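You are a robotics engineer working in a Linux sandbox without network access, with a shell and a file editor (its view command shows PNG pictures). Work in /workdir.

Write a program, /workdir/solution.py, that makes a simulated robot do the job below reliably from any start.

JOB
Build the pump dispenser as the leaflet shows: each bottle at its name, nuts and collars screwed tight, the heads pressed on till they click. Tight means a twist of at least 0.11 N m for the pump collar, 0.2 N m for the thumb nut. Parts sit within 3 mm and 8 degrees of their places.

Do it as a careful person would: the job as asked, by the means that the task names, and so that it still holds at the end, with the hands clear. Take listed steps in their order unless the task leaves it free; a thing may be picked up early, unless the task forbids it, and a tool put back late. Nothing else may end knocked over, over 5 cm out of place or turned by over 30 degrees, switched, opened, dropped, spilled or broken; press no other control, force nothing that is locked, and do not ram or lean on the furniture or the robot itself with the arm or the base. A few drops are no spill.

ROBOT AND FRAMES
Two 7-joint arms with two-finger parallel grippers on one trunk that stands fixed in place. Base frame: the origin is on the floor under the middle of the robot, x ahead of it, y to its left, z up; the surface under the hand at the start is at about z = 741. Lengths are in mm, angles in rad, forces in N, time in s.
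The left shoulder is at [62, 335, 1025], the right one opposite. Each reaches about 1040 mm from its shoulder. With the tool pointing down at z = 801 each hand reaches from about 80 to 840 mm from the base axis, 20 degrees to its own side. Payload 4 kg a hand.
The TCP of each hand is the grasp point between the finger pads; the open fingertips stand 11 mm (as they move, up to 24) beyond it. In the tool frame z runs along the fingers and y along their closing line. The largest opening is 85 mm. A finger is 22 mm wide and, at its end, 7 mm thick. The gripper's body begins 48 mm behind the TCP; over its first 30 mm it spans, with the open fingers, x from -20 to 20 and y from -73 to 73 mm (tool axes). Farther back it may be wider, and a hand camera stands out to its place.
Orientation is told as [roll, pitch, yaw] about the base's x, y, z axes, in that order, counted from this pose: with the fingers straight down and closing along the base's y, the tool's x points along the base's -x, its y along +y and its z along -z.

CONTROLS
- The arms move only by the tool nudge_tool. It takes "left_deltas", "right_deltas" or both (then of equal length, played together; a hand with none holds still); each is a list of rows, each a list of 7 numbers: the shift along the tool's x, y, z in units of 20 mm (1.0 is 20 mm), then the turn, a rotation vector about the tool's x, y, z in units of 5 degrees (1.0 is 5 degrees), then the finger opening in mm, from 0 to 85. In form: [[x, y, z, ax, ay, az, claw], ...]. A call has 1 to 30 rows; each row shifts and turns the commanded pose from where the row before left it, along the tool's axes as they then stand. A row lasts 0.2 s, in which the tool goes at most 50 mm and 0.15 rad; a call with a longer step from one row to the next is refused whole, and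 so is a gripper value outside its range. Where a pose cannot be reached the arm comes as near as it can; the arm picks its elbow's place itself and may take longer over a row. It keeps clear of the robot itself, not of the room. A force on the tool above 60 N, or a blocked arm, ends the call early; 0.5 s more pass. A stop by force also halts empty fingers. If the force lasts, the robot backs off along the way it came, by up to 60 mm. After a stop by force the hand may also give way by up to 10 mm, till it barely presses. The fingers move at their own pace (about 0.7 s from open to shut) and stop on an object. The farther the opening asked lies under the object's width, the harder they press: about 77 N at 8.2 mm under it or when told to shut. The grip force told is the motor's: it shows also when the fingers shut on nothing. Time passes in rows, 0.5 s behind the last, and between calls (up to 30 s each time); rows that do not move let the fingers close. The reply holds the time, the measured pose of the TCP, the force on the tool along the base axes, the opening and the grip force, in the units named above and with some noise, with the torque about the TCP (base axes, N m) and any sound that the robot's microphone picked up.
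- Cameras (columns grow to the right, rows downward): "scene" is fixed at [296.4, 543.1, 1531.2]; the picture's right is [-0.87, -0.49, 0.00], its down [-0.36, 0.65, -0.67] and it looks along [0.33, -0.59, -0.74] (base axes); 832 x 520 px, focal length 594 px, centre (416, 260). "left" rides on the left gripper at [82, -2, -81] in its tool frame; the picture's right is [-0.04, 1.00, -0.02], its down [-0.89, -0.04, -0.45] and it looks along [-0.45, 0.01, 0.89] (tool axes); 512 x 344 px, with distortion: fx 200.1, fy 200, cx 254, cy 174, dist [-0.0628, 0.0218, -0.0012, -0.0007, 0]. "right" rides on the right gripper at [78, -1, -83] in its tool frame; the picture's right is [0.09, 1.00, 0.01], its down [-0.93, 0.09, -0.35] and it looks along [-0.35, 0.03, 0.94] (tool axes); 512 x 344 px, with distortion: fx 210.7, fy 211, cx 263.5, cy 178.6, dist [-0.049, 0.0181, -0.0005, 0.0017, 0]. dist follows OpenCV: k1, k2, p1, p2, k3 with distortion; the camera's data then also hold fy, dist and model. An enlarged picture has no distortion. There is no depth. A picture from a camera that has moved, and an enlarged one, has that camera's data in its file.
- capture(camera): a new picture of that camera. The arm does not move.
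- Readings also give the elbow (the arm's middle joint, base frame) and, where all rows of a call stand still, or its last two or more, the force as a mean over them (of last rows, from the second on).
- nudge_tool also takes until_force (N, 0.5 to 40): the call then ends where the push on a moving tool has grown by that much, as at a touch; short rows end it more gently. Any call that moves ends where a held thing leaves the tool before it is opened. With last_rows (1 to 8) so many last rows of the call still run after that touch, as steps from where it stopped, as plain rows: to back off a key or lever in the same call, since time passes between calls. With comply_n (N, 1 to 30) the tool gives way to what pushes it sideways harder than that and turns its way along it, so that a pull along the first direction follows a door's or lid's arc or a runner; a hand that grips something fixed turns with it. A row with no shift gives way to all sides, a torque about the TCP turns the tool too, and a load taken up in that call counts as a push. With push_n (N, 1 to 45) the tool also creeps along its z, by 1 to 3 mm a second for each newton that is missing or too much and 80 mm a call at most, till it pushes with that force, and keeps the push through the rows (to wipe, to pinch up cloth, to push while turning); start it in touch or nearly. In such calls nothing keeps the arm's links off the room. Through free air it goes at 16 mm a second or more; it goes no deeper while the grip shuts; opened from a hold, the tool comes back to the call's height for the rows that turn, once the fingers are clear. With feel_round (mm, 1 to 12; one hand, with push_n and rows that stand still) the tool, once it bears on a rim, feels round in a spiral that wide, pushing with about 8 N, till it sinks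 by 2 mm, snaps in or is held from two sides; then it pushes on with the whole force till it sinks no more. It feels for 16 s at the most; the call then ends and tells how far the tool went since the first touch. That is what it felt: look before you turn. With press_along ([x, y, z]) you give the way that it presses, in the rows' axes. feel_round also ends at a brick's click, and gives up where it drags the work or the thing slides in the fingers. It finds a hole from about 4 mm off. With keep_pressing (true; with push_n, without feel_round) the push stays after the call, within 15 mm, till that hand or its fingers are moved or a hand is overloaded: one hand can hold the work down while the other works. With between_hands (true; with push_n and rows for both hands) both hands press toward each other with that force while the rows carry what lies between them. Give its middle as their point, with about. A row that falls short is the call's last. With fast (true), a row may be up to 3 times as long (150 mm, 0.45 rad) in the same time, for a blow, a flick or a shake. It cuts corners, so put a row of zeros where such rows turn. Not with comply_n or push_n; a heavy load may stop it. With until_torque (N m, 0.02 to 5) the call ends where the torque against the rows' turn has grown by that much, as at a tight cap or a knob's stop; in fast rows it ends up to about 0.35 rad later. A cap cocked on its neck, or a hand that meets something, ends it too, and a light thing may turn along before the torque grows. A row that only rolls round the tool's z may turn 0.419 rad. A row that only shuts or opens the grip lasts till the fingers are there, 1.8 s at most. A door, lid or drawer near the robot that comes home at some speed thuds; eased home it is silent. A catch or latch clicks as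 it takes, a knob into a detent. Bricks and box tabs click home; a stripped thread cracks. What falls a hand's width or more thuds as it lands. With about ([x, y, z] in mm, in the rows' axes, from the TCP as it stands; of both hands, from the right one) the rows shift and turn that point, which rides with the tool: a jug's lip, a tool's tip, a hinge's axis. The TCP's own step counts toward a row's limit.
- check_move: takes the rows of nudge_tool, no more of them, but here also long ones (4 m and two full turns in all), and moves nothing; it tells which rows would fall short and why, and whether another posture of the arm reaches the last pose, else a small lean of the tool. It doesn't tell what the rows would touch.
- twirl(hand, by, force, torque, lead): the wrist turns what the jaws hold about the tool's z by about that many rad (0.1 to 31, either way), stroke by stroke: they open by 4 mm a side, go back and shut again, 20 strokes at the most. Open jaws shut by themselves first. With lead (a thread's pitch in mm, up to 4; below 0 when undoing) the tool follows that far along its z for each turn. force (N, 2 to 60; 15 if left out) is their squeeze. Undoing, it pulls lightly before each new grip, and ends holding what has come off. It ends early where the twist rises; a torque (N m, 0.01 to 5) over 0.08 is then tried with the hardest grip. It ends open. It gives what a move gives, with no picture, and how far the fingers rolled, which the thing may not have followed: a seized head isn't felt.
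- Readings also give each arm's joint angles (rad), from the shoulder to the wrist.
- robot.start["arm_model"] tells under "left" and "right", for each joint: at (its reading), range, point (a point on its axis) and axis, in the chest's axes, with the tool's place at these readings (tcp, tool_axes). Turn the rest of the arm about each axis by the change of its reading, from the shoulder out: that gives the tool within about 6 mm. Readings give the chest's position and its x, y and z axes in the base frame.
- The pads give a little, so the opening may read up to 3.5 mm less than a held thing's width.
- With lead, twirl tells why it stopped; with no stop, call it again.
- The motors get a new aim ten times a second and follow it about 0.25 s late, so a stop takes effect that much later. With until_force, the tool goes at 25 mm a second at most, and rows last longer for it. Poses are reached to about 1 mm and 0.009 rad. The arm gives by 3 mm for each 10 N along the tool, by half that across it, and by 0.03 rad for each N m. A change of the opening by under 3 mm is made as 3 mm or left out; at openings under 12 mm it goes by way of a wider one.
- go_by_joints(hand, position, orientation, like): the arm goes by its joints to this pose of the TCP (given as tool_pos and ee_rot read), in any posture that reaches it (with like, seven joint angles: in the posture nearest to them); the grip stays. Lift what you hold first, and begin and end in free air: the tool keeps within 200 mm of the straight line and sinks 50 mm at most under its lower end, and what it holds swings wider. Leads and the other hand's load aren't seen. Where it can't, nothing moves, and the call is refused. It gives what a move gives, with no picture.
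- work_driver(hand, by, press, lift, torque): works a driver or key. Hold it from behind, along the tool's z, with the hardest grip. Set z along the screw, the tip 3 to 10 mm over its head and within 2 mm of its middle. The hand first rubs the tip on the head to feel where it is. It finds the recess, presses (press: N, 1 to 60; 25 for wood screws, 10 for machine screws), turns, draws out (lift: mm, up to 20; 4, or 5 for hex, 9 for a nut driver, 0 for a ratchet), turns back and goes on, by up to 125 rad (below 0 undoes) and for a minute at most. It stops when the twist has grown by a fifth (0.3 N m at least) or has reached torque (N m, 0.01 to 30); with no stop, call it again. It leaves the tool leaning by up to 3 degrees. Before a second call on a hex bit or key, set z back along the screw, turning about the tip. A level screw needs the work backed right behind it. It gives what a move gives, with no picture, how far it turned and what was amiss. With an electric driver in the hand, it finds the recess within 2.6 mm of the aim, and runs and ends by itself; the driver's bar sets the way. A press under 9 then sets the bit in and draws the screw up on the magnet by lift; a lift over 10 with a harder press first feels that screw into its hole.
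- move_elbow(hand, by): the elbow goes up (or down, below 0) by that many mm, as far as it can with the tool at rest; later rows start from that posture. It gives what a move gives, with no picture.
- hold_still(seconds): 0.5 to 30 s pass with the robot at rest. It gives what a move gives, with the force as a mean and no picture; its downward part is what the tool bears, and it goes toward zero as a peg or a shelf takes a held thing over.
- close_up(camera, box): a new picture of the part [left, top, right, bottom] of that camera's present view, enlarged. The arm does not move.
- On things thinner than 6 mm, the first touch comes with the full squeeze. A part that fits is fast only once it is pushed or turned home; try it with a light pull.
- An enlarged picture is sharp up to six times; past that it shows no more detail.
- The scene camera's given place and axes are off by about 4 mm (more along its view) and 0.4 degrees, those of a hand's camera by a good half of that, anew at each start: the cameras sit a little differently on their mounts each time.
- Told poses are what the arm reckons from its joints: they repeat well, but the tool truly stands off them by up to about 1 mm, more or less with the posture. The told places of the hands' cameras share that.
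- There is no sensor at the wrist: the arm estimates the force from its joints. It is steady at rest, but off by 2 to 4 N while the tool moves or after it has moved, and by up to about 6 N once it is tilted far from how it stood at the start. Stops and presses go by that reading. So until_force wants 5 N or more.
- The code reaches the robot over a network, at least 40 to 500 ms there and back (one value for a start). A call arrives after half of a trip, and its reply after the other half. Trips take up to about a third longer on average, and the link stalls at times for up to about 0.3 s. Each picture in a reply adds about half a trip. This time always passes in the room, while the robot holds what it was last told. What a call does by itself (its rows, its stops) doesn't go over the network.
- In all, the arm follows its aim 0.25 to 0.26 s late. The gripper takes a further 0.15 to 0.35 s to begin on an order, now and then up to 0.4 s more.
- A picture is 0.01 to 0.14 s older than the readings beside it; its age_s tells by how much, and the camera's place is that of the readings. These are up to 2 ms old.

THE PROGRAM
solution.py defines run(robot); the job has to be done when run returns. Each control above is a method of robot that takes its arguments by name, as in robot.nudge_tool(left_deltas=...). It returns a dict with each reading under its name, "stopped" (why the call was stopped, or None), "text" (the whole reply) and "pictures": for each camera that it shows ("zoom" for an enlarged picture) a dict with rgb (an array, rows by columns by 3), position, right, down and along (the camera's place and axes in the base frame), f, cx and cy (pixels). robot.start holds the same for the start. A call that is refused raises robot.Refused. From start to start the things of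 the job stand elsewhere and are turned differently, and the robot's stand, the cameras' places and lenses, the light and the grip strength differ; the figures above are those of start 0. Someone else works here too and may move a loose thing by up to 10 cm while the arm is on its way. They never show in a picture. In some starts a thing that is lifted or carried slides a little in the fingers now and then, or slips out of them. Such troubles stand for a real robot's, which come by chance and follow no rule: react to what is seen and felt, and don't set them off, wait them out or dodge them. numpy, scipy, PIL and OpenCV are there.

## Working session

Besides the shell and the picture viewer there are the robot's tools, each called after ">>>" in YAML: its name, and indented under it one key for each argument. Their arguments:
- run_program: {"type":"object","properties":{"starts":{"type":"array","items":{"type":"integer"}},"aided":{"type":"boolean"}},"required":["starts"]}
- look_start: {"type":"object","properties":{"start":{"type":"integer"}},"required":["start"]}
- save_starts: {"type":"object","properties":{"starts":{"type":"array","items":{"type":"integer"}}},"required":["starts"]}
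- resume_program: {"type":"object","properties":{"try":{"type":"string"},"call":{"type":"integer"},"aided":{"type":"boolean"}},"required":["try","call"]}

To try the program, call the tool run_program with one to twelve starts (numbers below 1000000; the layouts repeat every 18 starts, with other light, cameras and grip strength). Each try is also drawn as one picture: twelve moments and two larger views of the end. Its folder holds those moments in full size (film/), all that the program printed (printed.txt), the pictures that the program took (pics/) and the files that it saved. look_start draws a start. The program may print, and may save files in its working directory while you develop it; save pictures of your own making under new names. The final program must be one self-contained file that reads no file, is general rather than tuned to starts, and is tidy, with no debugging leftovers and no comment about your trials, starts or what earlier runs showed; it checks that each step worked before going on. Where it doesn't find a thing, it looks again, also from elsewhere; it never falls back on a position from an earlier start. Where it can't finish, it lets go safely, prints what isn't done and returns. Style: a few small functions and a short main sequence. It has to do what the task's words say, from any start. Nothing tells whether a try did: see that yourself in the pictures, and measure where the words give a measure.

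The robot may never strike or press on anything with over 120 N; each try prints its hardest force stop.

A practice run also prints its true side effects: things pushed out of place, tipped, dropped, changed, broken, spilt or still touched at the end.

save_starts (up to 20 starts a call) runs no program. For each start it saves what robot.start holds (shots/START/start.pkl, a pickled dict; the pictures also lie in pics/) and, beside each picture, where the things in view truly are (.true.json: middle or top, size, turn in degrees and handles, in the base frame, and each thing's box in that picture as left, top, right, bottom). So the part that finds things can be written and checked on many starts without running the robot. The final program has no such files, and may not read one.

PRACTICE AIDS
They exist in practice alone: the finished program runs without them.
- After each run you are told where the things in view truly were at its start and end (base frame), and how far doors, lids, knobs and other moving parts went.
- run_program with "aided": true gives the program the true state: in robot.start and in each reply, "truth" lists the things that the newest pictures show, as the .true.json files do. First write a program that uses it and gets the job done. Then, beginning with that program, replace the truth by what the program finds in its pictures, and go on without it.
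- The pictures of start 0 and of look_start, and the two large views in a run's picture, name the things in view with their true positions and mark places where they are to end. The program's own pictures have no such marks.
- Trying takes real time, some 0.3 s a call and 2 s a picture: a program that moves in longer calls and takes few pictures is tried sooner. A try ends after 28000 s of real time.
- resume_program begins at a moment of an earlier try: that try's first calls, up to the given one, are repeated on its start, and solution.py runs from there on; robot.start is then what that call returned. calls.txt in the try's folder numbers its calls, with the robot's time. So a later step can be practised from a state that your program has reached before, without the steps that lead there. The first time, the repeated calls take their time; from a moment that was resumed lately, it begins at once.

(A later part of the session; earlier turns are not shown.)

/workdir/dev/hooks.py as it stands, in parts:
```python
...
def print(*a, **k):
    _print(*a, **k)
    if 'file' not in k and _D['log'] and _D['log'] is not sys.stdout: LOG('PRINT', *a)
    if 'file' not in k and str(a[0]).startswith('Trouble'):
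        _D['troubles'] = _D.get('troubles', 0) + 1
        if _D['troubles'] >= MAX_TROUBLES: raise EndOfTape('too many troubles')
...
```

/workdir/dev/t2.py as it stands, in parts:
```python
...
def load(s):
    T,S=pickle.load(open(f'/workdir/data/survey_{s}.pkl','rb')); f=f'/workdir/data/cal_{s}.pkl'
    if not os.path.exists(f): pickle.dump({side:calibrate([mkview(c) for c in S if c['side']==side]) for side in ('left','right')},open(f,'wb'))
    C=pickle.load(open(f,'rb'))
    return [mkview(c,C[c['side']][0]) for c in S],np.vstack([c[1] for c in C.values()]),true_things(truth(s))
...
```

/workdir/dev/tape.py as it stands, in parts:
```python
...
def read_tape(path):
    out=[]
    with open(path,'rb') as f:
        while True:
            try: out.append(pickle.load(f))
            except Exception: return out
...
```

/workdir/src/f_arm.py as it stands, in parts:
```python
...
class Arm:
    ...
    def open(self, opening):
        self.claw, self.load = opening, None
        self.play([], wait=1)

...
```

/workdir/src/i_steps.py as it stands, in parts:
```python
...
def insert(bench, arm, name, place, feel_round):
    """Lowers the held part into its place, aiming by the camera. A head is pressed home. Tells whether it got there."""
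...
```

```bash
cd /workdir && cat src/h_look.py src/i_steps.py
```

```text
# ---------------------------------------------------------------- keeping track of things

# for the left hand: place, yaw and tilt
STATIONS = [((470, 260, 1020), 2.3, -0.1), ((560, 120, 1010), 1.3, 0), ((640, 60, 1020), 0.45, 0.55),
            ((730, 110, 1020), 0.2, 0.6), ((720, 250, 1020), 0.1, 0.6), ((660, 400, 1010), -0.1, 0.5),
            ((480, 330, 1000), 0, 0.4), ((490, 130, 990), 0.2, 0.4), ((620, 240, 1000), -1.7, 0)]
LEVELS = (0, 14, 30, 116.5, 133.5)  # where a part can land: the table, the base, the pockets, the bar and the necks
LIKELY, SURE = 0.3, 0.42  # the share of a thing's edges that has to be found from afar, and from close by


def survey(bench, arm):
    """Pictures of one half of the table, each time from somewhat other places."""
    arm.claw, views = 85, []
    drift = np.multiply((30, 40, 0), np.sin(arm.surveys * np.array([-2, 1, 0])))
    for (x, y, z), yaw, tilt in STATIONS:
        go(bench, arm, arm.within_reach(hand_pose((x, y * arm.sign, z) + drift, -yaw * arm.sign, tilt)), wait=5)
        views.append(arm.look())
    arm.surveys += 1
    return views


def find_parts(bench, views):
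    """Finds the parts as they are laid out. Where two are seen at one spot, the one that fits better counts."""
    seen, chosen = [], []
    for shape, foot in (("bar", 11), ("pump top", 12), ("bottle", 0), ("nut", 0), ("collar", 0), ("head top", 0)):
        sample = Thing(shape, upright((0, 0, bench.table + foot * bench.scale)), bench.scale)
        taken = bench.others() + [thing for thing, share in seen if share > 0.48]
        seen += [(thing._replace(kind=shape.split()[0]), share) for thing, share in find(sample, views, 9, taken)]
    for thing, share in sorted(seen, key=lambda pair: -pair[1]):
        wanted = sum(other.kind == thing.kind for other in chosen) < len(PARTS[thing.kind].places)
        if share > LIKELY and wanted and not any(overlap(thing, other) for other in chosen):
            chosen.append(thing)
    for kind in PARTS:
        things = sorted((thing for thing in chosen if thing.kind == kind), key=lambda thing: -thing.at[1])
        numbers = bottle_numbers(bench, views, things) if kind == "bottle" else range(len(things))
        for number, thing in zip(numbers, things):
            bench.found(f"{kind} {number + 1}", thing)


def bottle_numbers(bench, views, bottles):
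    """For each bottle, the number of the name tag on the stand that has its colour."""
    tags = [colour(views, bench.things["stand"].point(outline(tag._replace(half_x=16.5, half_y=3.5), 2.0)[0]))
            for tag in TAGS]
    tones = [colour(facing(views, bottle), bottle.point(outline(block(18, 15, 93), 2.0)[0])) for bottle in bottles]
    return min(itertools.permutations(range(3), len(bottles)),
               key=lambda order: sum(length(unit(tags[number]) - unit(tone)) for number, tone in zip(order, tones)))


def take_stock(bench):
    """Looks over the table with both hands, calibrates their cameras, and finds everything."""
    views, marks = [], np.empty((0, 3))
    for arm in bench.arms:
        own = survey(bench, arm)
        arm.mount_error, shared = calibrate(own)
        for view in own:
            view.pose = view.told @ arm.mount_error
        views, marks = views + own, np.vstack([marks, shared])
    stand, share = find_stand(views)
    if share < SURE:
        raise Trouble("the stand is not to be seen")
    bench.table, bench.scale = stand.at[2], stand.scale
    parts = {name: stand._replace(kind=kind) for name, kind, _ in STEPS}
    bench.things = {"stand": stand, "leaflet": find_leaflet(marks[marks[:, 2] > bench.table + 15]), **parts}
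    bench.missing = set(parts)
    find_parts(bench, views)
    if any(bench.things[name].kind in ("bottle", "bar", "pump") for name in bench.missing):
        raise Trouble("not to be seen: " + ", ".join(sorted(bench.missing)))
    first, middle, last = (bench.things[f"pump {number}"].at for number in (1, 2, 3))
    bench.things["rack"] = Thing("rack", upright((*middle[:2], bench.table), heading(last - first)), bench.scale)
    bench.bar_rest = bench.things["bar 1"].at


def find_anchor(bench, views):
    old = bench.things[bench.anchor]
    seen, share = best_of(find(old, views, 3, bench.others("stand", *bench.seats), level=True))
    if share > LIKELY:
        seen = seen.turned(np.pi * (np.cos(seen.yaw - old.yaw) < 0))
        bench.move_stand(seen.pose @ inverse(old.pose) @ bench.things["stand"].pose)
        bench.missing -= {"stand", bench.anchor}


def find_cradle(bench, views):
    """Finds what the bar lay on, if that shows by now."""
    bench.things.pop("cradle", None)
    sample, others = Thing("cradle", upright((0, 0, bench.table)), bench.scale), bench.others()
    cradle, share = best_of(find(sample, [view.without(others) for view in views], 3, others,
                                 lambda guess: length(guess.at - bench.bar_rest) < 120, level=True))
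    if share > LIKELY:
        bench.found("cradle", cradle)


def call_roll(bench, views):
    """Sees which of the loose parts, and of the fitted ones that were missed, are where they should be."""
    for name, _, _ in STEPS:
        thing, others = bench.things[name], bench.others(name)
        if (name in bench.missing) == (name in bench.seats) and name != bench.in_hand and facing(views, thing, others):
            if recognise(thing, facing(views, thing, others), 2, 4, others, level=True)[1] > LIKELY:
                bench.missing.discard(name)
            else:
                bench.missing.add(name)
                bench.seats.pop(name, None)


def suspects(bench, views, name):
    """What looks like a missing part, where it was, in a free place, or fallen: pairs of thing and share, best first."""
    thing, stand, others = bench.things[name], bench.things["stand"], bench.others()
    part, masked = PARTS[thing.kind], [view.without(others) for view in views]

    def possible(guess):
        points = guess.point(skin(guess.kind))
        gap = min(other.gap(points) for other in others)
        return gap > -6.3 and (gap < 8 or points[:, 2].min() < bench.table + 5)

    def promise(pair):
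        suspect, share = pair
        far = min(length(suspect.middle - place) for place in (thing.middle, stand.middle))
        cells = np.round(suspect.point(suspect.edges(suspect.middle + (0, 0, 1000))[0])[:, :2] / GRAIN)
        return (0.12 - share) * np.sqrt(len(np.unique(cells, axis=0))) / (1 + (far / 300) ** 4)

    samples = [at_rest(thing, rest, (0, 0, bench.table + level * bench.scale)) for rest in part.rests for level in LEVELS]
    seen = sorted((pair for sample in samples for pair in find(sample, masked, 3, others, possible)), key=promise)[:4]
    for guess in [thing] + [thing.posed(bench.goals(thing.kind, place)[0]) for place in part.places]:
        if not any(overlap(guess, other) for other in others if other.kind == thing.kind):
            seen.append(recognise(guess, facing(views, guess, others), 14, 30, others))
    return sorted((with_lean(guess, views, others) for guess, share in seen if share > 0.15), key=promise)


def track_down(bench, views, name):
    """Takes enlarged pictures, from three sides, of what looks like a missing part, and settles on the best."""
    tried, seen = [], []
    for suspect, _ in suspects(bench, views, name):
        if len(tried) < 3 and best_of(seen)[1] < 0.5 and not any(overlap(suspect, old) for old in tried):
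            tried.append(suspect)
            closer = []
            for view in sorted(facing(views, suspect, bench.others(), 3), key=lambda view: view.arm.sign):
                go(bench, view.arm, view.told @ inverse(view.arm.mount), wait=5)
                closer.append(view.arm.look(suspect.face, suspect.span + 80))
            seen += suspects(bench, closer, name)[:1] if closer else []
    if best_of(seen)[1] > SURE:
        bench.found(name, best_of(seen)[0])


def search(bench, wanted):
    """Looks over the table again, with the empty hands, if one of the wanted things is not where it was."""
    if bench.missing & wanted:
        views = [view for arm in bench.arms if not arm.load for view in survey(bench, arm)]
        find_anchor(bench, views)
        find_cradle(bench, views)
        if bench.anchor not in bench.missing:
            call_roll(bench, views)
            for name in sorted(bench.missing - set(bench.seats), key=lambda name: name not in wanted):
                track_down(bench, views, name)
    if bench.missing & wanted:
        raise Trouble("not to be seen: " + ", ".join(sorted(bench.missing)))


def glance(bench, arm, name):
    """Takes a close look at a thing and notes where it is, if it is seen. A fitted part tells where the stand is."""
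    thing, fitted = bench.things[name], name == "stand" or name in bench.seats
    view = arm.look(thing.face, thing.span + 35)
    seen, share = recognise(thing, [view], 8, 10, bench.others(name), level=fitted)
    if share > SURE and fitted:
        move = seen.pose @ inverse(thing.pose) if name == bench.anchor else frame(seen.at - thing.at)
        bench.move_stand(move @ bench.things["stand"].pose)
    elif share > SURE:
        bench.things[name] = seen
    return share > SURE


def inspect(bench, arm, name):
    if not glance(bench, arm, name):
        bench.missing.add(name)
        raise Trouble(f"the {name} is not where it was")
    return bench.things[name]


def check_hold(arm):
    """Looks at the load and notes how it lies between the fingers, where it may have slid and swung."""
    view = arm.look(arm.held.face, arm.held.span + 45, at_load=True)
    pads = arm.pose @ frame((0, 0, 10))
    swung = [arm.held.posed(pads @ frame(turn=(0, swing, 0)) @ inverse(pads) @ arm.held.pose)
             for swing in np.radians(np.arange(-12, 13, 1.5))]
    guess = best_guess(swung, np.mgrid[-8:9, 0:1, -8:9].reshape(3, -1).T @ pads[:3, :3].T, [view])
    kept, kept_share = fit(arm.held, [view], (0.5, 0.5, 0.5, 0.3, 0.5, 0.3, 0), 1.2, axes=pads)
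    slid, slid_share = fit(guess, [view], (4, 0.5, 4, 0.3, 4, 0.3, 0), 1.5, axes=pads)
    points = shown_edges(view, kept, ())[0]
    apart = length(np.cross(slid.point(points) - kept.point(points), unit(kept.point(points) - view.eye)))
    has_slid = slid_share > kept_share + 0.1 and (apart > 1.2).sum() > len(points) / 3
    if max(kept_share, slid_share) > SURE:
        arm.load = arm.load.posed(inverse(arm.pose) @ (slid if has_slid else kept).pose)


# ---------------------------------------------------------------- handling

def reach_for(bench, arm, name, grip, opening):
    """Looks at a thing from close by, then lowers the open fingers round it."""
    arm.claw = opening
    go(bench, arm, lookout(bench, arm, bench.things[name].pose @ grip, 45), wait=4)
    pose = inspect(bench, arm, name).pose @ grip
    go(bench, arm, raised(pose, 30))
    arm.feel_to(pose, 10)
    if arm.pose[2, 3] > pose[2, 3] + 3:
        bench.failed.append(pose)
        raise Trouble(f"the fingers met something on their way to the {name}")
    arm.settle(pose)


def pick_up(bench, name, plan):
    arm = plan.arm
    reach_for(bench, arm, name, plan.grip, width_of(bench.things[name]) + SPARE)
    thing = bench.things[name]
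    load = thing.posed(inverse(arm.pose) @ thing.pose)
    arm.shut()
    arm.load, bench.in_hand = load, name
    arm.play([], wait=1)
    arm.move(raised(arm.pose, 15 + (PARTS[thing.kind].entry * thing.scale if thing.stands else 10)), 10)


def let_go(bench, arm):
    bench.in_hand = None
    arm.open(width_of(arm.load) + SPARE)
    arm.move(arm.within_reach(raised(arm.pose, 35)), 10)


def set_down(bench, arm, goal):
    go(bench, arm, raised(goal @ inverse(arm.load.pose), PARTS[arm.load.kind].entry * bench.scale + 15), wait=3)
    check_hold(arm)
    arm.feel_to(raised(goal @ inverse(arm.load.pose), -3))
    bench.things[bench.in_hand] = arm.load.posed(goal)
    let_go(bench, arm)


def rake_out(bench, name):
    """Drags a thing into the open under the shut fingertips."""
    thing, others = bench.things[name], bench.others(name)
    points = thing.point(skin(thing.kind))
    top = points[points[:, 2] > points[:, 2].max() - 4].mean(0)
    way = max((apply(upright((0, 0, 0), yaw), (50, 0, 0)) for yaw in np.radians(ANY)),
              key=lambda way: sum(min(other.gap(points + way * t, 50) for other in others) for t in (0.2, 0.5, 1)) - way[0] / 4)
    poses = [hand_pose(top, yaw, tilt) @ frame((0, 0, -fingertip(0))) for yaw in np.radians(ANY[::2]) for tilt in (0, 0.3, 0.6)]
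    poses = [pose for pose in poses if bench.gaps(glide(pose, shifted(pose, way), 10), hand_points(0), others).min() > 2]
    arm, pose = easiest(bench, list(itertools.product(bench.arms, poses)), 0, others)
    arm.claw = 0
    go(bench, arm, raised(pose, 30))
    bench.missing.add(name)
    arm.feel_to(raised(pose, -10), 6)
    arm.move(arm.within_reach(shifted(arm.pose, way)), 5)


def fetch(bench, name, goals):
    """Picks a thing up so that it can be taken to one of the goals. Gives the plan for that."""
    for _ in range(5):
        plan, direct = plan_for(bench, name, goals)
        if not plan:
            rake_out(bench, name)
            raise Trouble(f"the {name} lay where no hand could take it")
        pick_up(bench, name, plan)
        if direct:
            return plan
        set_down(bench, plan.arm, plan.goal)
    raise Trouble(f"the {name} cannot be turned the right way")


def put_back(bench):
    for arm in bench.arms:
        if arm.load:
            set_down(bench, arm, bench.things[bench.in_hand].pose)


def draw_stand_near(bench):
    """Slides the stand, by a wall between its pockets, to where an upright hand reaches all its threads."""
    put_back(bench)
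    search(bench, set(bench.things))
    if overreach(bench, [bench.things["stand"].pose])[0] < 0:
        return
    stand, goal = bench.things["stand"], better_stand_pose(bench)
    swept = [stand.posed(pose) for pose in glide(stand.pose, goal, 10)]
    for name, kind, _ in STEPS:
        thing = bench.things[name]
        if kind not in ("bar", "pump") and min(step.gap(thing.point(skin(kind))) for step in swept) < 10:
            spot = free_spot(bench, bench.others(name) + swept)
            plan = fetch(bench, name, [upright(spot, yaw) for yaw in np.radians(ANY[::2])])
            set_down(bench, plan.arm, plan.goal)
    grips = [hand_pose(np.multiply((x, 0, 22), stand.scale), way * np.pi / 2, way * tilt) @ frame((0, 0, -fingertip(13)))
             for x in (-30, 30) for way in (1, -1) for tilt in (0.45, 0.55)]
    arm, pose = easiest(bench, [(arm, stand.pose @ grip) for arm in bench.arms for grip in grips], 28,
                        bench.others("stand"))
    grip = inverse(stand.pose) @ pose
    reach_for(bench, arm, "stand", grip, 28)
    arm.shut()
    arm.move(goal @ grip, 5, wait=2)
    arm.settle(goal @ grip)
    bench.move_stand(arm.pose @ inverse(grip))
    arm.open(28)
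    arm.move(raised(arm.pose, 30), 10)
    go(bench, arm, lookout(bench, arm, goal @ grip, 100), wait=4)
    if overreach(bench, [inspect(bench, arm, "stand").pose])[0] > 0:
        raise Trouble("the stand is still too far away")


def insert(bench, arm, name, place, feel_round):
    """Lowers the held part into its place, aiming by the camera. A head is pressed home. Tells whether it got there."""
    kind, part = arm.load.kind, PARTS[arm.load.kind]
    pose = easiest(bench, [(arm, goal @ inverse(arm.load.pose)) for goal in bench.goals(kind, place)],
                   width_of(arm.load) + SPARE, bench.others())[1]
    seat, entry = inverse(bench.things["stand"].pose) @ pose @ arm.load.pose, part.entry * bench.scale
    over = shifted(raised(pose, entry + 12), -100 * (kind == "bar") * bench.things["stand"].pose[:3, 1])
    go(bench, arm, over if kind == "bottle" else arm.within_reach(stepped_back(over)), wait=4)
    check_hold(arm)
    inspect(bench, arm, bench.anchor)
    if part.base:
        glance(bench, arm, name.replace(kind, part.base))
    pose = bench.things["stand"].pose @ seat @ inverse(arm.load.pose)
    arm.move(raised(pose, entry + 7), 10, wait=2)
    arm.settle(raised(pose, entry + 7))
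    arm.feel_to(raised(pose, -5), 8)
    if arm.pose[2, 3] > pose[2, 3] + 3.5:
        arm.bear_down(8)
    if arm.pose[2, 3] > pose[2, 3] + (1 if kind == "head" else 3.5) and feel_round:
        arm.feel_round()
    if kind == "head":
        arm.bear_down(40 if feel_round else 22)
    there = arm.clicked if kind == "head" else arm.pose[2, 3] < pose[2, 3] + 3.5
    arm.ease_off()
    if there:
        seat = raised(seat, -part.stroke * bench.scale * (kind == "head"))
        bench.fitted(name, arm.load.posed(bench.things["stand"].pose @ seat))
        let_go(bench, arm)
    else:
        arm.move(raised(pose, entry + 12), 10)
    return there


def steady_stand(bench, arm, work):
    """Presses the shut fingers onto a corner of the stand, which would otherwise turn along with a thread."""
    pose = steadying_pose(bench, arm, work)
    arm.claw = 0
    go(bench, arm, raised(pose, 12) @ frame((0, 0, -60)))
    arm.move(raised(pose, 12), 15)
    bench.things["hand"] = Thing("hand", pose, 1.0)
    if not arm.feel_to(raised(pose, -30), 10) or abs(arm.pose[2, 3] - pose[2, 3]) > 8:
        raise Trouble("the hand found no hold on the stand")
    arm.bear_down(20)


def release_stand(bench):
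    hand = bench.things.pop("hand", None)
    if hand:
        arm = min(bench.arms, key=lambda arm: length(arm.pose[:3, 3] - hand.at))
        arm.ease_off()
        arm.move(raised(arm.pose, 15), 8)
        arm.move(arm.pose @ frame((0, 0, -60)), 15)


def tighten(arm):
    """Grips a thread and turns it on by small steps. Tells whether its twist rose beyond doubt."""
    opening, excess = arm.claw, 0.0
    arm.shut()
    for _ in range(30):
        if excess < 0.5:
            arm.nudge(turn=np.radians(1.5 if excess else 3))
            excess = max(excess + arm.twist - TIGHT, 0.0)
    arm.open(opening)
    return excess >= 0.5


def screw_down(bench, name, place):
    """Spins a nut or collar down its thread and tightens it, while the other hand steadies the stand."""
    thing, seat = bench.things[name], PARTS[bench.things[name].kind].seat * bench.scale
    lead, opening, poses = PITCHES[thing.kind] * thing.scale, width_of(thing) + SPARE, screwing_poses(thing)
    arm, helper = sorted(bench.arms, key=lambda arm: arm.strain(poses).min() + 9 * (arm.sign * place > 0))
    grip = inverse(thing.pose) @ easiest(bench, [(arm, pose) for pose in poses], opening, bench.others(name))[1]
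    steady_stand(bench, helper, thing)
    reach_for(bench, arm, name, grip, opening)
    for _ in range(7):
        reply = arm.twirl(by=31, force=15, torque=0.08, lead=lead)
        sunk = min(reply["fingers rolled"] / (2 * np.pi) * lead, bench.seats[name][2, 3] - seat)
        bench.fitted(name, thing.posed(raised(bench.things[name].pose, -sunk)))
        arm.move(bench.things[name].pose @ grip, wait=1)
        if reply["stopped"] and tighten(arm):
            break
    else:
        raise Trouble(f"the {name} does not get tight")
    arm.move(arm.within_reach(raised(arm.pose, 35)), 10)
    go(bench, arm, lookout(bench, arm, bench.things[name].pose @ grip, 50))
    release_stand(bench)
    inspect(bench, arm, bench.anchor)
    if inspect(bench, arm, name).at[2] > bench.table + seat + 0.5 * PARTS[thing.kind].stroke:
        raise Trouble(f"the {name} is tight before it is down")


def fit_part(bench, name, kind, place):
    search(bench, {name, "stand", *bench.seats})
    if name not in bench.seats:
        put_back(bench)
        plan = fetch(bench, name, bench.goals(kind, place))
        if not any(insert(bench, plan.arm, name, place, feel_round) for feel_round in (False, True, True)):
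            bench.failed.append(plan.goal @ plan.grip)
            raise Trouble(f"the {name} does not go into its place")
        if kind not in PITCHES:
            go(bench, plan.arm, lookout(bench, plan.arm, plan.arm.pose, 10), wait=4)
            inspect(bench, plan.arm, name)
    if kind in PITCHES:
        screw_down(bench, name, place)


def withdraw(bench):
    """Lifts the hands clear of the work. One that has lost its load opens first."""
    release_stand(bench)
    for arm in bench.arms:
        if arm.load and not arm.grips:
            bench.missing.add(bench.in_hand)
            let_go(bench, arm)
        elif arm.pose[2, 3] < bench.table + 220:
            arm.move(arm.within_reach(raised(arm.pose, 40 + (PARTS[arm.load.kind].entry if arm.load else 0))), 10)


def persist(bench, step, *details):
    """Does a step, starting it anew after each trouble. Tells whether it got done."""
    for attempt in range(7):
        try:
            if attempt:
                withdraw(bench)
            step(bench, *details)
            return True
        except (Trouble, bench.robot.Refused) as trouble:
            print(f"Trouble: {trouble}")
    return False


def park(bench):
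    withdraw(bench)
    put_back(bench)
    for arm in bench.arms:
        arm.play(route(bench, arm, arm.home))


def run(robot):
    bench = Bench(robot)
    to_do = list(STEPS)
    if persist(bench, take_stock) and persist(bench, draw_stand_near):
        while to_do and persist(bench, fit_part, *to_do[0]):
            to_do.pop(0)
    persist(bench, park)
    print("Not done: " + ", ".join(name for name, _, _ in to_do) if to_do else "The dispenser is built.")
```

```bash
cd /workdir && cat dev/hooks.py dev/x_drop.py dev/sum.sh dev/ed.py; ls dev runs
```

```text
# ================= dev hooks =================
import pickle, time, os, traceback, sys
np.set_printoptions(precision=1, suppress=True, linewidth=200)
_D = dict(n=0, t=0.0, log=None, pic=0, truth=[], dir='.', bench=None, draw=True)
def LOG(*a):
    if 'nud' in _D: LOG('   nudges', *_D.pop('nud'))
    print('%4d %6.1f' % (_D['n'], _D['t']), *a, file=_D['log'], flush=True)
_print = print
MAX_TROUBLES = 4
def print(*a, **k):
    _print(*a, **k)
    if 'file' not in k and _D['log'] and _D['log'] is not sys.stdout: LOG('PRINT', *a)
    if 'file' not in k and str(a[0]).startswith('Trouble'):
        _D['troubles'] = _D.get('troubles', 0) + 1
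        if _D['troubles'] >= MAX_TROUBLES: raise EndOfTape('too many troubles')
class EndOfTape(BaseException): pass
def read_tape(path):
    out = []
    with open(path, 'rb') as f:
        while True:
            try: out.append(pickle.load(f))
            except Exception: return out
class Proxy:
    def __init__(s, robot, tape=None, upto=0):
        s._r, s._tape, s._upto = robot, tape, upto
        s.Refused = robot.Refused if robot else type('Refused', (Exception,), {})
        s.start = tape[0][2] if tape else robot.start
        s._f = open('tape.pkl', 'wb') if robot else None
        s._save('start', {}, s.start)
    def _save(s, name, kw, r):
        if s._f: pickle.dump((name, kw, r if isinstance(r, str) else dict(r)), s._f); s._f.flush()
    def __getattr__(s, name):
        def call(**kw):
            _D['n'] += 1
            if s._tape and _D['n'] <= s._upto:
                if _D['n'] >= len(s._tape): raise EndOfTape('end')
                nm, _, r = s._tape[_D['n']]
                if nm != name: raise EndOfTape('diverged at %d: %s vs %s' % (_D['n'], nm, name))
            elif s._r is None: raise EndOfTape('upto')
            else:
                try: r = getattr(s._r, name)(**kw)
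                except s.Refused as e: r = str(e)
            s._save(name, kw, r)
            if isinstance(r, str): LOG('REFUSED', name, r); raise s.Refused(r)
            _D['t'] = r.get('time_s', _D['t'])
            if r.get('truth') and r.get('pictures'): _D['truth'] = r['truth']; _jumps(r['truth'])
            if 'feel_round' in kw: LOG('   round', [l for l in r['text'].split('\n') if 'touch' in l or 'fe' in l[:30]])
            extra = [l[:110] for l in r['text'].split('\n') if 'heard' in l or 'reach' in l or 'short' in l]
            if name == 'twirl': LOG('   twirl', kw['torque'], 'rolled', r.get('fingers rolled'), 'z', r[kw['hand'] + '_tool_pos'][2], (r['stopped'] or '')[-50:], extra or '')
            elif extra or (r.get('stopped') and 'until_force' not in kw): LOG('   !', name, r.get('stopped'), extra)
            return r
        return call
def _jumps(T):
    known = _D.setdefault('known', []); b = _D['bench']
    hands = [a.held.middle for a in b.arms if a.load] if b else []
    for t in T:
        c = np.array(t['centre'])
        if any(length(c - h) < 25 for h in hands): continue
        if not any(k['name'] == t['name'] and length(c - k['centre']) < 12 and abs(k['tilt'] - t['tilt']) < 10 for k in known):
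            known.append(t)
            if sum(k['name'] == t['name'] for k in known) > {'dip': 3, 'pum': 3, 'thu': 2}.get(t['name'][:3], 1) and not (b and any(length(x.middle - c) < 16 and abs(np.degrees(x.lean) - t['tilt']) < 10 for x in b.things.values())):
                LOG('TRUTH', t['name'], t['centre'], 'yaw', t['yaw'], 'tilt', t['tilt'])
def _desc(x):
    if isinstance(x, Thing): return '%s@%s y%.1f l%.1f' % (x.kind, x.at if x.stands else x.middle, np.degrees(x.yaw if abs(x.pose[2, 2]) > .9 else heading(x.pose[:, 2])), np.degrees(x.lean))
    if isinstance(x, Plan): return '%s side%d tilt%d' % (x.arm.side, round(np.degrees(wrapped(heading(x.grip[:, 1]) + np.pi / 2))), round(np.degrees(np.arctan2(x.grip[2, 0], -x.grip[2, 2]))))
    if isinstance(x, Arm): return x.side
    if type(x) is tuple and len(x) == 2: return '%s %.2f' % (_desc(x[0]), x[1])
    if isinstance(x, (str, int, float, bool, np.bool_)): return str(x)
    return ''
def _trace(name, result=False):
    f = globals()[name]
    def g(*a, **k):
        if a and isinstance(a[0], Bench): _D['bench'] = a[0]
        LOG(name.upper(), *filter(None, map(_desc, a)))
        r = f(*a, **k)
        if result: LOG('  ->', _desc(r))
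        return r
    globals()[name] = g
def _overlay(view, things, others, label):
    if not _D['draw']: return
    im = (255 * (view.rgb / 255.) ** .75).astype('u1')[:, :, ::-1].copy()
    im[(view.open == 0) & (np.indices(view.open.shape).sum(0) % 6 == 0)] = (255, 0, 255)
    for t, col in zip(things, ((0, 0, 255), (0, 255, 0))):
        p, w = shown_edges(view, t, others)
        for u in view.project(t.point(p)): cv2.circle(im, tuple(int(v) for v in np.round(u)), 1, col, -1)
    cv2.putText(im, '%d %s' % (_D['n'], label), (4, 16), 0, .55, (255, 255, 0), 2)
    os.makedirs(_D['dir'] + '/dbg', exist_ok=True)
    cv2.imwrite(_D['dir'] + '/dbg/%04d_%s.jpg' % (_D['n'], label.split()[0] + '_' + things[0].kind), im)
_fit = fit
def fit(thing, views, freedom, reach=3.0, others=(), axes=None):
    r = _fit(thing, views, freedom, reach, others, axes)
    if axes is not None and len(views) == 1:
        if freedom[0] > 1: thing = _D['held']
        _D['held'] = thing
        d = inverse(axes) @ r[0].pose @ inverse(thing.pose) @ axes
        LOG('   hand', thing.kind, 'shift', d[:3, 3], 'turn', np.degrees(turn_of(d)), 'share %.2f' % r[1])
        for t in _D['truth'] if freedom[0] > 1 else []:
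            if length(np.array(t['centre']) - thing.middle) < 30 and {'pump': 'dip'}.get(thing.kind, thing.kind) in t['name']:
                LOG('      true in tool', apply(inverse(axes), t['centre']), 'yaw %d' % np.degrees(wrapped(np.radians(t['yaw']) - heading(axes[:, 0]))), 'tilt', t['tilt'])
        _overlay(views[0], [thing, r[0]], others, '%s %.2f' % ('slid' if freedom[0] > 1 else 'hand', r[1]))
    return r
_recognise = recognise
def recognise(guess, views, spread, swing, others=(), level=False):
    r = _recognise(guess, views, spread, swing, others, level)
    if len(views) == 1:
        LOG('   see', _desc(r[0]), 'moved', r[0].at - guess.at, '%.1f' % np.degrees(wrapped(r[0].yaw - guess.yaw)), 'share %.2f' % r[1])
        _overlay(views[0], [guess, r[0]], others, 'see %.2f' % r[1])
    return r
_find = find
def find(sample, *a, **k):
    r = _find(sample, *a, **k); 
    if len(a) < 4 or k: LOG('   find', *['%s %.2f |' % (_desc(t), s) for t, s in sorted(r, key=lambda p: -p[1])[:4 if a[1] > 5 else 1]])
    return r
_suspects = suspects
def suspects(*a):
    t0 = time.time(); r = _suspects(*a); LOG('   suspects %.0fs' % (time.time() - t0), *['%s %.2f |' % (_desc(t), s) for t, s in r[:3]]); return r
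_feel = Arm.feel_to
def _feel_to(s, goal, *a, **k):
    r = _feel(s, goal, *a, **k); LOG('   feel', r, 'off', s.pose[:3, 3] - goal[:3, 3], 'push', s.push); return r
Arm.feel_to = _feel_to
_shut = Arm.shut
def _shut2(s): _shut(s); LOG('   shut', s.width, 'at', s.pose[:3, 3], 'roll %.1f' % s.roll)
Arm.shut = _shut2
_nudge = Arm.nudge
def _nudge2(s, down=0., turn=0.):
    r = _nudge(s, down, turn); _D.setdefault('nud', []).append('%.2f' % s.twist if turn else '[%+d z%.1f F%.0f%s]' % (down, s.pose[2, 3], s.push, ' SNAP' * ('snap' in r['text'])))
    return r
Arm.nudge = _nudge2
for _n in 'take_stock survey pick_up set_down draw_stand_near insert screw_down fit_part withdraw park steady_stand track_down rake_out'.split():
    if _n in globals(): _trace(_n)
for _n in 'tighten'.split():
    if _n in globals(): _trace(_n, True)
_look = Arm.look
def _look2(s, *a, **k):
    v = _look(s, *a, **k); b = _D['bench']
    with open(_D['dir'] + '/looks.pkl', 'ab') as f:
        pickle.dump(dict(n=_D['n'], side=s.side, err=s.mount_error, pose=s.pose, width=s.width, load=s.load and tuple(s.load), args=a, kw=k,
                         things={n: tuple(t) for n, t in b.things.items()}, missing=set(b.missing), seats=dict(b.seats), table=b.table, truth=_D['truth']), f)
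    return v
Arm.look = _look2
_run = run
def run(robot):
    _D['log'] = open('log.txt', 'w'); t0 = time.time()
    tape = read_tape('/workdir/runs/%s/tape.pkl' % RESUME[0]) if RESUME else None
    try: _run(Proxy(robot, tape, RESUME[1] if RESUME else 0))
    except EndOfTape as e: LOG('CUT', e); _print('cut:', e)
    except BaseException: LOG(traceback.format_exc()); _print(traceback.format_exc()[-600:])
    LOG('END real %.0f' % (time.time() - t0))
def replay(folder, upto=10 ** 9, log=None, draw=False):
    _D.update(log=log or open(os.devnull, 'w'), dir='/tmp', n=0, draw=draw)
    try: _run(Proxy(None, read_tape('/workdir/runs/%s/tape.pkl' % folder), upto))
    except EndOfTape as e: _print('tape:', e)
    return _D['bench']
RESUME = None
# dev only: let each part fall once on its way, and leave the threads loose
MAX_TROUBLES = 99
DROP = set(PARTS)
_rng = None
_dropped = set()
_insert = insert
def insert(bench, arm, name, place, feel_round):
    if name not in _dropped and (name in DROP or name.split()[0] in DROP): _dropped.add(name); _D['drop'] = arm
    return _insert(bench, arm, name, place, feel_round)
_play = Arm.play
def _play2(s, poses, wait=0, **k):
    if _D.get('drop') is s:
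        del _D['drop']; f = min(_rng.uniform(.1, 1.1), 1); n = max(1, int(f * len(poses)))
        _play(s, poses[:n]); LOG('DROP %.2f' % f, _desc(s.held)); load = s.load
        s.load, s.claw = None, width_of(load) + 8; _play(s, [], 3)
        _play(s, [raised(s.pose, 12), raised(s.pose, 25)]); s.claw = 0; _play(s, [], 1); s.load = load
        raise Trouble('dropped on purpose')
    return _play(s, poses, wait, **k)
Arm.play = _play2
def screw_down(bench, name, place): pass
def _run(robot):
    global _rng
    _rng = np.random.default_rng(int(robot.start['left_tool_pos'][0] * 10))
    bench = Bench(robot); persist(bench, take_stock); persist(bench, draw_stand_near)
    for name, kind, place in STEPS:
        base = PARTS[kind].base
        if base and name.replace(kind, base) not in bench.seats: continue
        for attempt in range(4):
            try:
                if attempt: withdraw(bench)
                fit_part(bench, name, kind, place); LOG('DONE', name); break
            except (Trouble, robot.Refused) as e:
                LOG('Trouble', e)
                if 'not to be seen' in str(e): attempt = 3
            if attempt == 3:
                LOG('GAVE UP', name); withdraw(bench); put_back(bench)
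                for n in list(bench.missing): bench.found(n, bench.things[n])
                break
    persist(bench, park)
#!/bin/bash
# sum.sh folder [from-call] [to-call]
awk -v a=${2:-0} -v b=${3:-99999} '$1+0>=a && $1+0<=b || $1+0==0' /workdir/runs/$1/log.txt | grep -E "DROP|TRUTH|Trouble|DONE|GAVE|suspects|PICK|SET_|END|Error|RAKE|REFUSED| ! " | grep -v "on purpose" | sed -E 's/  */ /g; s/^ ?([0-9]+) [0-9.]+/\1/; s/([0-9]{2})\.[0-9]/\1/g; s/(refill|dip tube) //; s/(\|[^|]*)\|.*/\1/' | cut -c1-150
def sub(f,a,b):
    import glob
    f=glob.glob('/workdir/src/%s_*.py'%f)[0] if len(f)==1 else f
    s=open(f).read(); assert s.count(a)==1,(f,a,s.count(a)); open(f,'w').write(s.replace(a,b))
def cut(f,a,b,new):
    import glob
    f=glob.glob('/workdir/src/%s_*.py'%f)[0] if len(f)==1 else f
    s=open(f).read(); i=s.index(a); j=s.index(b,i+1) if b else len(s); open(f,'w').write(s[:i]+new+s[j:])
dev:
an1.py
an2.py
an3.py
arm0.py
base0.py
build.sh
cal0.pkl
crop.py
e1.py
e10.py
e11.py
e12.py
e13.py
e2.py
e3.py
e4.py
e5.py
e6.py
e7.py
e8.py
e9.py
ed.py
exp.sh
exp11.py
exp_base.py
geo0.pkl
geo0E.pkl
geo1.py
geo2.py
h1.py
h2.py
h3.py
harvest.py
hooks.py
l1.py
lib.py
look_hook.py
mkexp.py
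mont.py
plan_view.py
rp.py
sim_fall.py
sim_plan.py
sum.sh
t1.py
t2.py
t3.py
t4.py
t5.py
tape.py
tr.py
x_drop.py
x_oldreach.py
x_shapes.py
x_torque.py

runs:
002_start0
003_start16
004_start0
005_start0
007_start16
008_start16
009_start0
010_start0
011_start10
011_start11
011_start18
011_start19
011_start20
011_start3
011_start4
011_start5
011_start6
011_start7
011_start8
011_start9
012_start11
013_start11
014_start11
015_start11
016_start11
017_start11
018_start11
019_start11
020_start11
021_start11
022_start11
023_start11
024_start11
025_start0
025_start3
026_start0
026_start1
026_start2
026_start3
027_start1
027_start2
028_start1
029_start1
029_start4
030_start5
030_start7
031_start7
032_start6
032_start9
```

```bash
cd /workdir && dev/sum.sh 032_start9 140 300 | head -70; python3 - <<'E'
import pickle
s=pickle.load(open('shots/0/start.pkl','rb'))
import json
print(json.dumps(s['arm_model'],default=str)[:3000])
print(s.keys())
E
```

```text
155 DONE nut 1
155 PICK_UP nut 2 right side15 tilt0
159 ! nudge_tool None ['right hand out of reach, approached as far as the arm can: row 3 (row 3: joint 1 at its end (1 is at the shoul']
166 ! nudge_tool None ['right hand out of reach, approached as far as the arm can: row 3 (row 3: joint 1 at its end (1 is at the shoul']
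174 DONE nut 2
174 PICK_UP pump 1 right side-75 tilt15
184 DROP 0.22 pump@[ 712 -324 922] y76 l0.0
185 ! nudge_tool None ['heard: thud']
227 suspects 39s pump@[ 712 -326 759] y76 l0.0 0.65 | pump@[557 21 753. ] y1.3 l89 0.24 
234 suspects 14s pump@[ 712 -326 759] y76 l0.0 0.75 | pump@[ 803 -368 763] y-24 l78 0.27 
234 PICK_UP pump 1 right side-75 tilt15
244 ! nudge_tool None ['right hand out of reach, approached as far as the arm can: row 12 (row 12: joint 1 at its end (1 is at the sho']
248 ! nudge_tool None ['right hand out of reach, approached as far as the arm can: row 1 (row 1: joint 1 at its end (1 is at the shoul']
249 ! nudge_tool None ['right hand out of reach, approached as far as the arm can: row 1 (row 1: joint 1 at its end (1 is at the shoul']
250 ! nudge_tool None ['right hand out of reach, approached as far as the arm can: row 1 (row 1: joint 1 at its end (1 is at the shoul']
251 ! nudge_tool None ['right hand out of reach, approached as far as the arm can: row 3 (row 3: joint 1 at its end (1 is at the shoul']
252 ! nudge_tool None ['right hand out of reach, approached as far as the arm can: row 3 (row 3: joint 1 at its end (1 is at the shoul']
263 ! nudge_tool None ['right hand out of reach, approached as far as the arm can: row 2 (row 2: joint 1 at its end (1 is at the shoul']
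264 ! nudge_tool None ['right hand out of reach, approached as far as the arm can: row 1 (row 1: joint 1 at its end (1 is at the shoul']
268 ! nudge_tool None ['right hand out of reach, approached as far as the arm can: row 1 (row 1: joint 1 at its end (1 is at the shoul']
269 ! nudge_tool None ['right hand out of reach, approached as far as the arm can: row 1 (row 1: joint 1 at its end (1 is at the shoul']
270 ! nudge_tool None ['right hand out of reach, approached as far as the arm can: row 1 (row 1: joint 1 at its end (1 is at the shoul']
271 ! nudge_tool None ['right hand out of reach, approached as far as the arm can: row 2 (row 2: joint 1 at its end (1 is at the shoul']
274 ! nudge_tool None ['right hand out of reach, approached as far as the arm can: row 2 (row 2: joint 1 at its end (1 is at the shoul']
276 ! nudge_tool None ['right hand out of reach, approached as far as the arm can: row 1 (row 1: joint 1 at its end (1 is at the shoul']
277 ! nudge_tool None ['right hand out of reach, approached as far as the arm can: row 1 (row 1: joint 1 at its end (1 is at the shoul']
281 ! nudge_tool None ['right hand out of reach, approached as far as the arm can: row 1 (row 1: joint 1 at its end (1 is at the shoul']
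282 ! nudge_tool None ['right hand out of reach, approached as far as the arm can: row 1 (row 1: joint 1 at its end (1 is at the shoul']
283 ! nudge_tool None ['right hand out of reach, approached as far as the arm can: row 2 (row 2: joint 1 at its end (1 is at the shoul']
287 ! nudge_tool None ['right hand out of reach, approached as far as the arm can: row 2 (row 2: joint 1 at its end (1 is at the shoul']
289 ! nudge_tool None ['right hand out of reach, approached as far as the arm can: row 2 (row 2: joint 1 at its end (1 is at the shoul']
289 Trouble the pump 1 does not go into its place
289 SET_DOWN right
290 ! nudge_tool None ['right hand out of reach, approached as far as the arm can: row 1 (row 1: joint 1 at its end (1 is at the shoul']
294 PICK_UP pump 1 right side-75 tilt15
296 TRUTH pump [797, 85, 756] yaw 56 tilt 85
296 Trouble the pump 1 is not where it was
{"left": {"at": [0.34784, 0.3831, -0.33109, 1.24145, 0.12182, 1.53589, 2.48029], "range": [[-3.05433, 3.05433], [-2.19911, 2.19911], [-3.05433, 3.05433], [0.03491, 2.53073], [-3.05433, 3.05433], [-2.04204, 2.04204], [-3.05433, 3.05433]], "point": [[60.0, 330.0, -128.4], [61.8, 335.1, 0.0], [137.9, 314.2, 195.1], [208.0, 282.4, 391.0], [368.6, 149.6, 384.6], [452.1, 84.4, 381.0], [452.0, 84.3, 213.6]], "axis": [[0.0, 0.0, -1.0], [0.3409, 0.9401, 0.0], [0.3514, -0.1274, 0.9275], [0.6059, 0.7862, -0.1215], [0.789, -0.6134, -0.0344], [0.6138, 0.7895, 0.0], [0.0003, -0.0003, -1.0]], "slides": [false, false, false, false, false, false, false], "tcp": [452.0, 84.2, 71.5], "tool_axes": [[-1.0, -0.0005, -0.0003], [-0.0005, 1.0, -0.0003], [0.0003, -0.0003, -1.0]]}, "right": {"at": [-0.80826, 0.48066, -1.37235, 1.47829, 0.47124, 1.56224, 2.59792], "range": [[-3.05433, 3.05433], [-2.19911, 2.19911], [-3.05433, 3.05433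], [0.03491, 2.53073], [-3.05433, 3.05433], [-2.04204, 2.04204], [-3.05433, 3.05433]], "point": [[60.0, -330.0, -128.4], [56.1, -333.7, 0.0], [118.7, -408.4, 186.5], [182.9, -473.9, 376.0], [358.4, -361.2, 377.0], [448.9, -306.2, 376.1], [448.9, -306.2, 208.7]], "axis": [[0.0, 0.0, 1.0], [0.7231, 0.6907, 0.0], [-0.3193, 0.3343, -0.8867], [-0.4579, 0.7648, 0.4532], [-0.8556, -0.5175, 0.0088], [-0.5175, 0.8557, -0.0008], [-0.0003, 0.0008, 1.0]], "slides": [false, false, false, false, false, false, false], "tcp": [448.9, -306.3, 66.6], "tool_axes": [[-1.0, -0.0003, -0.0003], [-0.0003, 1.0, -0.0007], [0.0003, -0.0008, -1.0]]}}
dict_keys(['stopped', 'text', 'time_s', 'left_tool_pos', 'left_ee_rot', 'left_force', 'left_moment', 'left_gripper_width', 'left_grip_force', 'left_joint angles', 'left_elbow', 'right_tool_pos', 'right_ee_rot', 'right_force', 'right_moment', 'right_gripper_width', 'right_grip_force', 'right_joint angles', 'right_elbow', 'chest position', 'chest axes', 'pictures', 'arm_model'])
```

```bash
cd /workdir && cat dev/tape.py dev/sim_plan.py; grep -l "at its end" runs/*/log.txt; for f in runs/0{25,26,27,28,29,30,31,32}*/log.txt; do echo $f $(grep -c "at its end" $f) $(grep -c "reach" $f); done
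```

```text
import pickle,sys,glob,numpy as np
np.set_printoptions(precision=1,suppress=True,linewidth=200)
def read_tape(path):
    out=[]
    with open(path,'rb') as f:
        while True:
            try: out.append(pickle.load(f))
            except Exception: return out
if __name__=='__main__':
    T=read_tape(glob.glob('/workdir/runs/%s/tape.pkl'%sys.argv[1])[0]); side='left'
    for i in range(int(sys.argv[2]),min(int(sys.argv[3])+1,len(T))):
        n,kw,r=T[i]; side='left' if 'left_deltas' in kw or 'left' in kw.values() else 'right'
        if isinstance(r,str): print(i,n,r); continue
        if side+'_tool_pos' in r:
            d=np.array(kw.get(side+'_deltas',[[0]*7]))
            print(i,n[:5],len(d),d[:,:3].sum(0)*20,'t',r['time_s'],r[side+'_tool_pos'],'F',r[side+'_force'],'M',r[side+'_moment'],'w',r[side+'_gripper_width'],(r['stopped'] or '')[:70],[l for l in r['text'].split('\n') if 'heard' in l] or '')
        elif len(sys.argv)>4: print(i,n,[(t['name'][:9],t['centre'],t['yaw'],t['tilt']) for t in r.get('truth',[]) if any(a in t['name'] for a in sys.argv[4:])])
exec(open('/workdir/dev/lib.py').read())
class Fake:
    def __init__(s,n): s.start=pickle.load(open(f'/workdir/shots/{n}/start.pkl','rb'))
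def bench_for(n):
    b=Bench(Fake(n)); TT=true_things(truth(n)); st=[t for t in TT if t.kind=='stand'][0]; b.table=st.at[2]; b.scale=st.scale; b.things['stand']=st
    for kind in PARTS:
        for i,t in enumerate(sorted((t for t in TT if t.kind==kind),key=lambda t:-t.at[1])):
            if kind not in('bar','pump'): t=t.posed(raised(t.pose,b.table-t.at[2]))
            b.things[f'{kind} {i+1}']=t
    p=[t.at for t in TT if t.kind=='pump']; b.things['rack']=Thing('rack',upright((*np.mean(p,0)[:2],b.table),heading(p[0]-p[1])),b.scale); b.bar_rest=b.things['bar 1'].at
    return b
if __name__=='__main__':
  for n in map(int,sys.argv[1:]):
    b=bench_for(n); st=b.things['stand']; t0=time.time(); o=overreach(b,[st.pose])[0]; print(n,'over %.0f'%o,end=' ')
    if o>0:
        p=better_stand_pose(b); b.move_stand(p); print('move',(p[:2,3]-st.at[:2]).round(),'%.0f'%np.degrees(b.things['stand'].yaw-st.yaw),'gap %.0f'%min(b.things['stand'].gap(t.point(skin(t.kind))) for t in b.others('stand')),end=' ')
    for kind,part in PARTS.items():
        print('|',kind,end=' ')
        for i,x in enumerate(part.places):
            name=f'{kind} {i+1}'
            if name not in b.things: continue
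            if kind=='bottle': x=part.places[(i+n)%3]
            goals=[b.seat(kind,x,part.stroke)@upright((0,0,0),a) for a in np.radians(part.turns)]
            for _ in range(3):
                try: plan,direct=plan_for(b,name,goals)
                except Trouble as e: print('FAIL',end=' '); break
                print('%s%d%s'%(plan.arm.side[0],round(np.degrees(np.arcsin(plan.grip[2,0]))),'' if direct else '>'),end=' ')
                b.things[name]=b.things[name].posed(plan.goal)
                if direct: break
            b.fitted(name,b.things[name].posed(raised(goals[0],-part.stroke*b.scale)))
            if kind in PITCHES:
                w=b.things[name]; poses=screwing_poses(w); arm,helper=sorted(b.arms,key=lambda arm: arm.strain(poses).min()+9*(arm.sign*x>0))
                try: p=steadying_pose(b,helper,w); print('(%s%d,%d)'%(helper.side[0],np.degrees(np.arccos(-p[2,2])),Thing('twirl',upright(w.at),1).gap(apply(p,hand_points(0)),150)),end=' ')
                except Trouble: print('(FAIL)',end=' ')
    print('t %.0f'%(time.time()-t0),flush=True)
runs/005_start0/log.txt
runs/031_start7/log.txt
runs/032_start6/log.txt
runs/032_start9/log.txt
runs/025_start0/log.txt 0 0
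runs/025_start3/log.txt 0 2
runs/026_start0/log.txt 0 0
runs/026_start1/log.txt 0 0
runs/026_start2/log.txt 0 0
runs/026_start3/log.txt 0 0
runs/027_start1/log.txt 0 0
runs/027_start2/log.txt 0 0
runs/028_start1/log.txt 0 0
runs/029_start1/log.txt 0 0
runs/029_start4/log.txt 0 0
runs/030_start5/log.txt 0 0
runs/030_start7/log.txt 0 0
runs/031_start7/log.txt 6 8
runs/032_start6/log.txt 10 10
runs/032_start9/log.txt 33 33
```

```bash
cd /workdir && cat > dev/jt.py <<'E'
import sys; sys.path.insert(0,'/workdir/dev')
from tape import *
import matplotlib
E
python3 - <<'E'
import sys; sys.path.insert(0,'/workdir/dev')
from tape import *
np.set_printoptions(precision=2)
T=read_tape('runs/032_start9/tape.pkl')
last=None
for i,(n,kw,r) in enumerate(T[:260]):
    if isinstance(r,dict) and 'right_joint angles' in r:
        q=np.array(r['right_joint angles'])
        if last is None or abs(q-last).max()>0.25:
            print(i,q,np.round(r['right_elbow']),np.round(r['right_tool_pos'])); last=q
print(T[159][2]['text'][:600]); print(T[244][2]['text'][:900])
E
```

```text
0 [ 1.98 -0.55  1.39  1.58  0.55  1.66  2.57] [ 156. -523. 1386.] [ 417. -349. 1107.]
1 [ 1.94 -0.24  2.23  1.74  0.2   1.26  0.24] [ 109. -413. 1435.] [ 400. -480. 1029.]
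21 [ 2.45 -0.53  1.78  1.69  0.64  1.36  1.52] [ 229. -452. 1390.] [ 470. -259. 1020.]
23 [ 3.06 -0.72  2.22  1.19  0.56  1.48  0.55] [ 334. -337. 1345.] [ 559. -120. 1010.]
25 [ 3.   -0.58  2.28  1.52  0.7   0.74 -0.47] [ 286. -346. 1380.] [ 639.  -60. 1020.]
29 [ 2.71 -0.63  2.26  1.49  0.83  0.73 -0.6 ] [ 287. -418. 1368.] [ 720. -250. 1019.]
31 [ 2.38 -0.55  2.21  1.6   0.71  0.77 -0.5 ] [ 227. -467. 1386.] [ 660. -400. 1010.]
33 [ 1.88 -0.17  1.79  2.06  0.31  0.67 -0.26] [  93. -390. 1440.] [ 480. -330. 1000.]
35 [ 2.78 -0.34  2.08  1.93  0.68  0.77 -0.85] [ 190. -363. 1424.] [ 490. -130.  990.]
37 [ 2.92 -0.74  2.41  1.1   0.47  1.46 -2.12] [ 336. -374. 1339.] [ 619. -241. 1000.]
39 [ 1.68 -0.53  1.63  1.74  0.53  1.39 -0.15] [  95. -533. 1392.] [ 400. -481. 1030.]
112 [ 3.06 -1.19  1.64  1.51  1.2   1.52 -0.17] [ 448. -349. 1188.] [499. -36. 872.]
118 [ 1.77 -0.86  1.28  1.74  0.82  1.67 -0.51] [ 131. -636. 1305.] [ 401. -479. 1032.]
157 [ 2.97 -1.26  1.84  0.79  1.16  1.6  -0.31] [ 455. -384. 1160.] [ 718. -210.  867.]
159 [ 3.06 -1.36  1.61  0.56  1.42  1.73 -0.22] [ 470. -351. 1120.] [ 742. -206.  867.]
169 [ 2.97 -1.29  1.5   0.94  1.38  1.78 -0.53] [ 459. -386. 1148.] [ 669. -163.  913.]
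175 [ 2.52 -1.24  1.42  1.39  1.46  1.59 -0.78] [ 387. -554. 1166.] [ 674. -326.  936.]
183 [ 2.62 -1.16  1.4   1.1   1.42  1.68 -0.61] [ 397. -512. 1199.] [ 708. -326. 1006.]
189 [ 2.74 -1.    1.41  0.76  1.37  1.84 -0.42] [ 388. -457. 1257.] [ 706. -325. 1114.]
190 [ 1.81 -0.96  1.19  1.75  0.89  1.77 -0.6 ] [ 150. -660. 1270.] [ 401. -481. 1028.]
210 [ 2.56 -0.9   1.31  1.73  0.95  1.73  1.03] [ 336. -501. 1292.] [ 444. -225. 1020.]
212 [ 3.   -0.89  1.75  1.24  0.88  1.64  0.24] [ 383. -363. 1293.] [ 532.  -87. 1010.]
214 [ 2.93 -0.72  1.91  1.55  1.08  0.95 -0.8 ] [ 330. -373. 1345.] [ 613.  -27. 1020.]
218 [ 2.64 -0.7   1.98  1.57  1.12  0.86 -0.87] [ 299. -446. 1351.] [ 694. -216. 1020.]
220 [ 2.28 -0.62  1.9   1.7   0.97  0.89 -0.79] [ 226. -503. 1371.] [ 632. -366. 1010.]
222 [ 1.82 -0.36  1.39  2.13  0.72  0.81 -0.82] [ 105. -465. 1421.] [ 453. -297.  999.]
224 [ 2.8  -0.4   1.9   1.94  0.82  0.87 -1.09] [ 212. -370. 1415.] [462. -96. 990.]
226 [ 2.94 -0.7   2.36  1.19  0.47  1.43 -2.21] [ 325. -367. 1350.] [ 593. -206. 1000.]
228 [ 2.3  -0.6   1.94  1.7   0.94  0.87 -0.76] [ 224. -494. 1376.] [ 633. -365. 1010.]
230 [ 2.94 -0.69  2.37  1.19  0.46  1.42 -2.21] [ 323. -366. 1352.] [ 593. -206. 1000.]
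232 [ 2.55 -0.88  1.33  1.73  0.93  1.71  1.05] [ 331. -501. 1298.] [ 444. -226. 1021.]
235 [ 2.54 -0.93  1.93  1.39  1.02  1.18 -0.62] [ 342. -508. 1282.] [ 677. -327.  935.]
243 [ 2.62 -0.92  1.89  1.11  0.97  1.39 -0.48] [ 353. -482. 1286.] [ 706. -326. 1006.]
244 [ 3.06 -0.99  1.62  0.98  1.18  1.62 -0.5 ] [ 408. -347. 1262.] [ 650.  -66. 1054.]
time_s: 320.8
left_tool_pos: [400.7, 480.7, 1028.7]
left_ee_rot: [0.0, 0.004, 3.138]
left_force: [0.7, -0.1, 2.5]
left_moment: [-0.02, 0.12, 0.07]
left_gripper_width: 44.5
left_grip_force: 0.0
left_joint angles: [0.044, 0.185, 0.559, 1.737, -0.105, 1.248, 0.545]
left_elbow: [140.9, 333.0, 1438.0]
right_tool_pos: [742.4, -205.9, 866.9]
right_ee_rot: [-0.002, -0.002, -2.883]
right_force: [-1.9, 1.7, 0.5]
right_moment: [-0.33, -0.22, 0.02]
right_gripper_width: 44.5
right_grip_force: 0.0
right_joint angles: [3.061, -1.358, 1.611, 0.555, 1.421, 1.731, -0.223]
right_elbow: [469.7, -351.0, 1120.0]
ri
time_s: 529.8
left_tool_pos: [399.9, 479.7, 1030.7]
left_ee_rot: [-0.003, -0.005, -3.14]
left_force: [0.3, 1.1, -0.9]
left_moment: [-0.17, 0.06, 0.14]
left_gripper_width: 84.8
left_grip_force: 0.2
left_joint angles: [-0.073, 0.176, 0.408, 1.724, -0.066, 1.257, 0.496]
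left_elbow: [136.0, 342.1, 1439.1]
right_tool_pos: [650.3, -65.9, 1054.2]
right_ee_rot: [0.002, 0.26, -2.709]
right_force: [-0.7, -1.0, 0.5]
right_moment: [0.18, -0.12, -0.03]
right_gripper_width: 12.3
right_grip_force: 93.9
right_joint angles: [3.058, -0.988, 1.616, 0.981, 1.182, 1.623, -0.504]
right_elbow: [408.0, -347.0, 1262.3]
right hand out of reach, approached as far as the arm can: row 12 (row 12: joint 1 at its end (1 is at the shoulder); short by 34.0 mm and 0.052 rad)
right joints allow a turn about the tool's z of: [2.443, -3.491]
chest position: [-0.0, 0.1, 1024.8]
chest axes: [[1.0, 0.0, 0.0], [0.0, 1.0, 0.0], 
```

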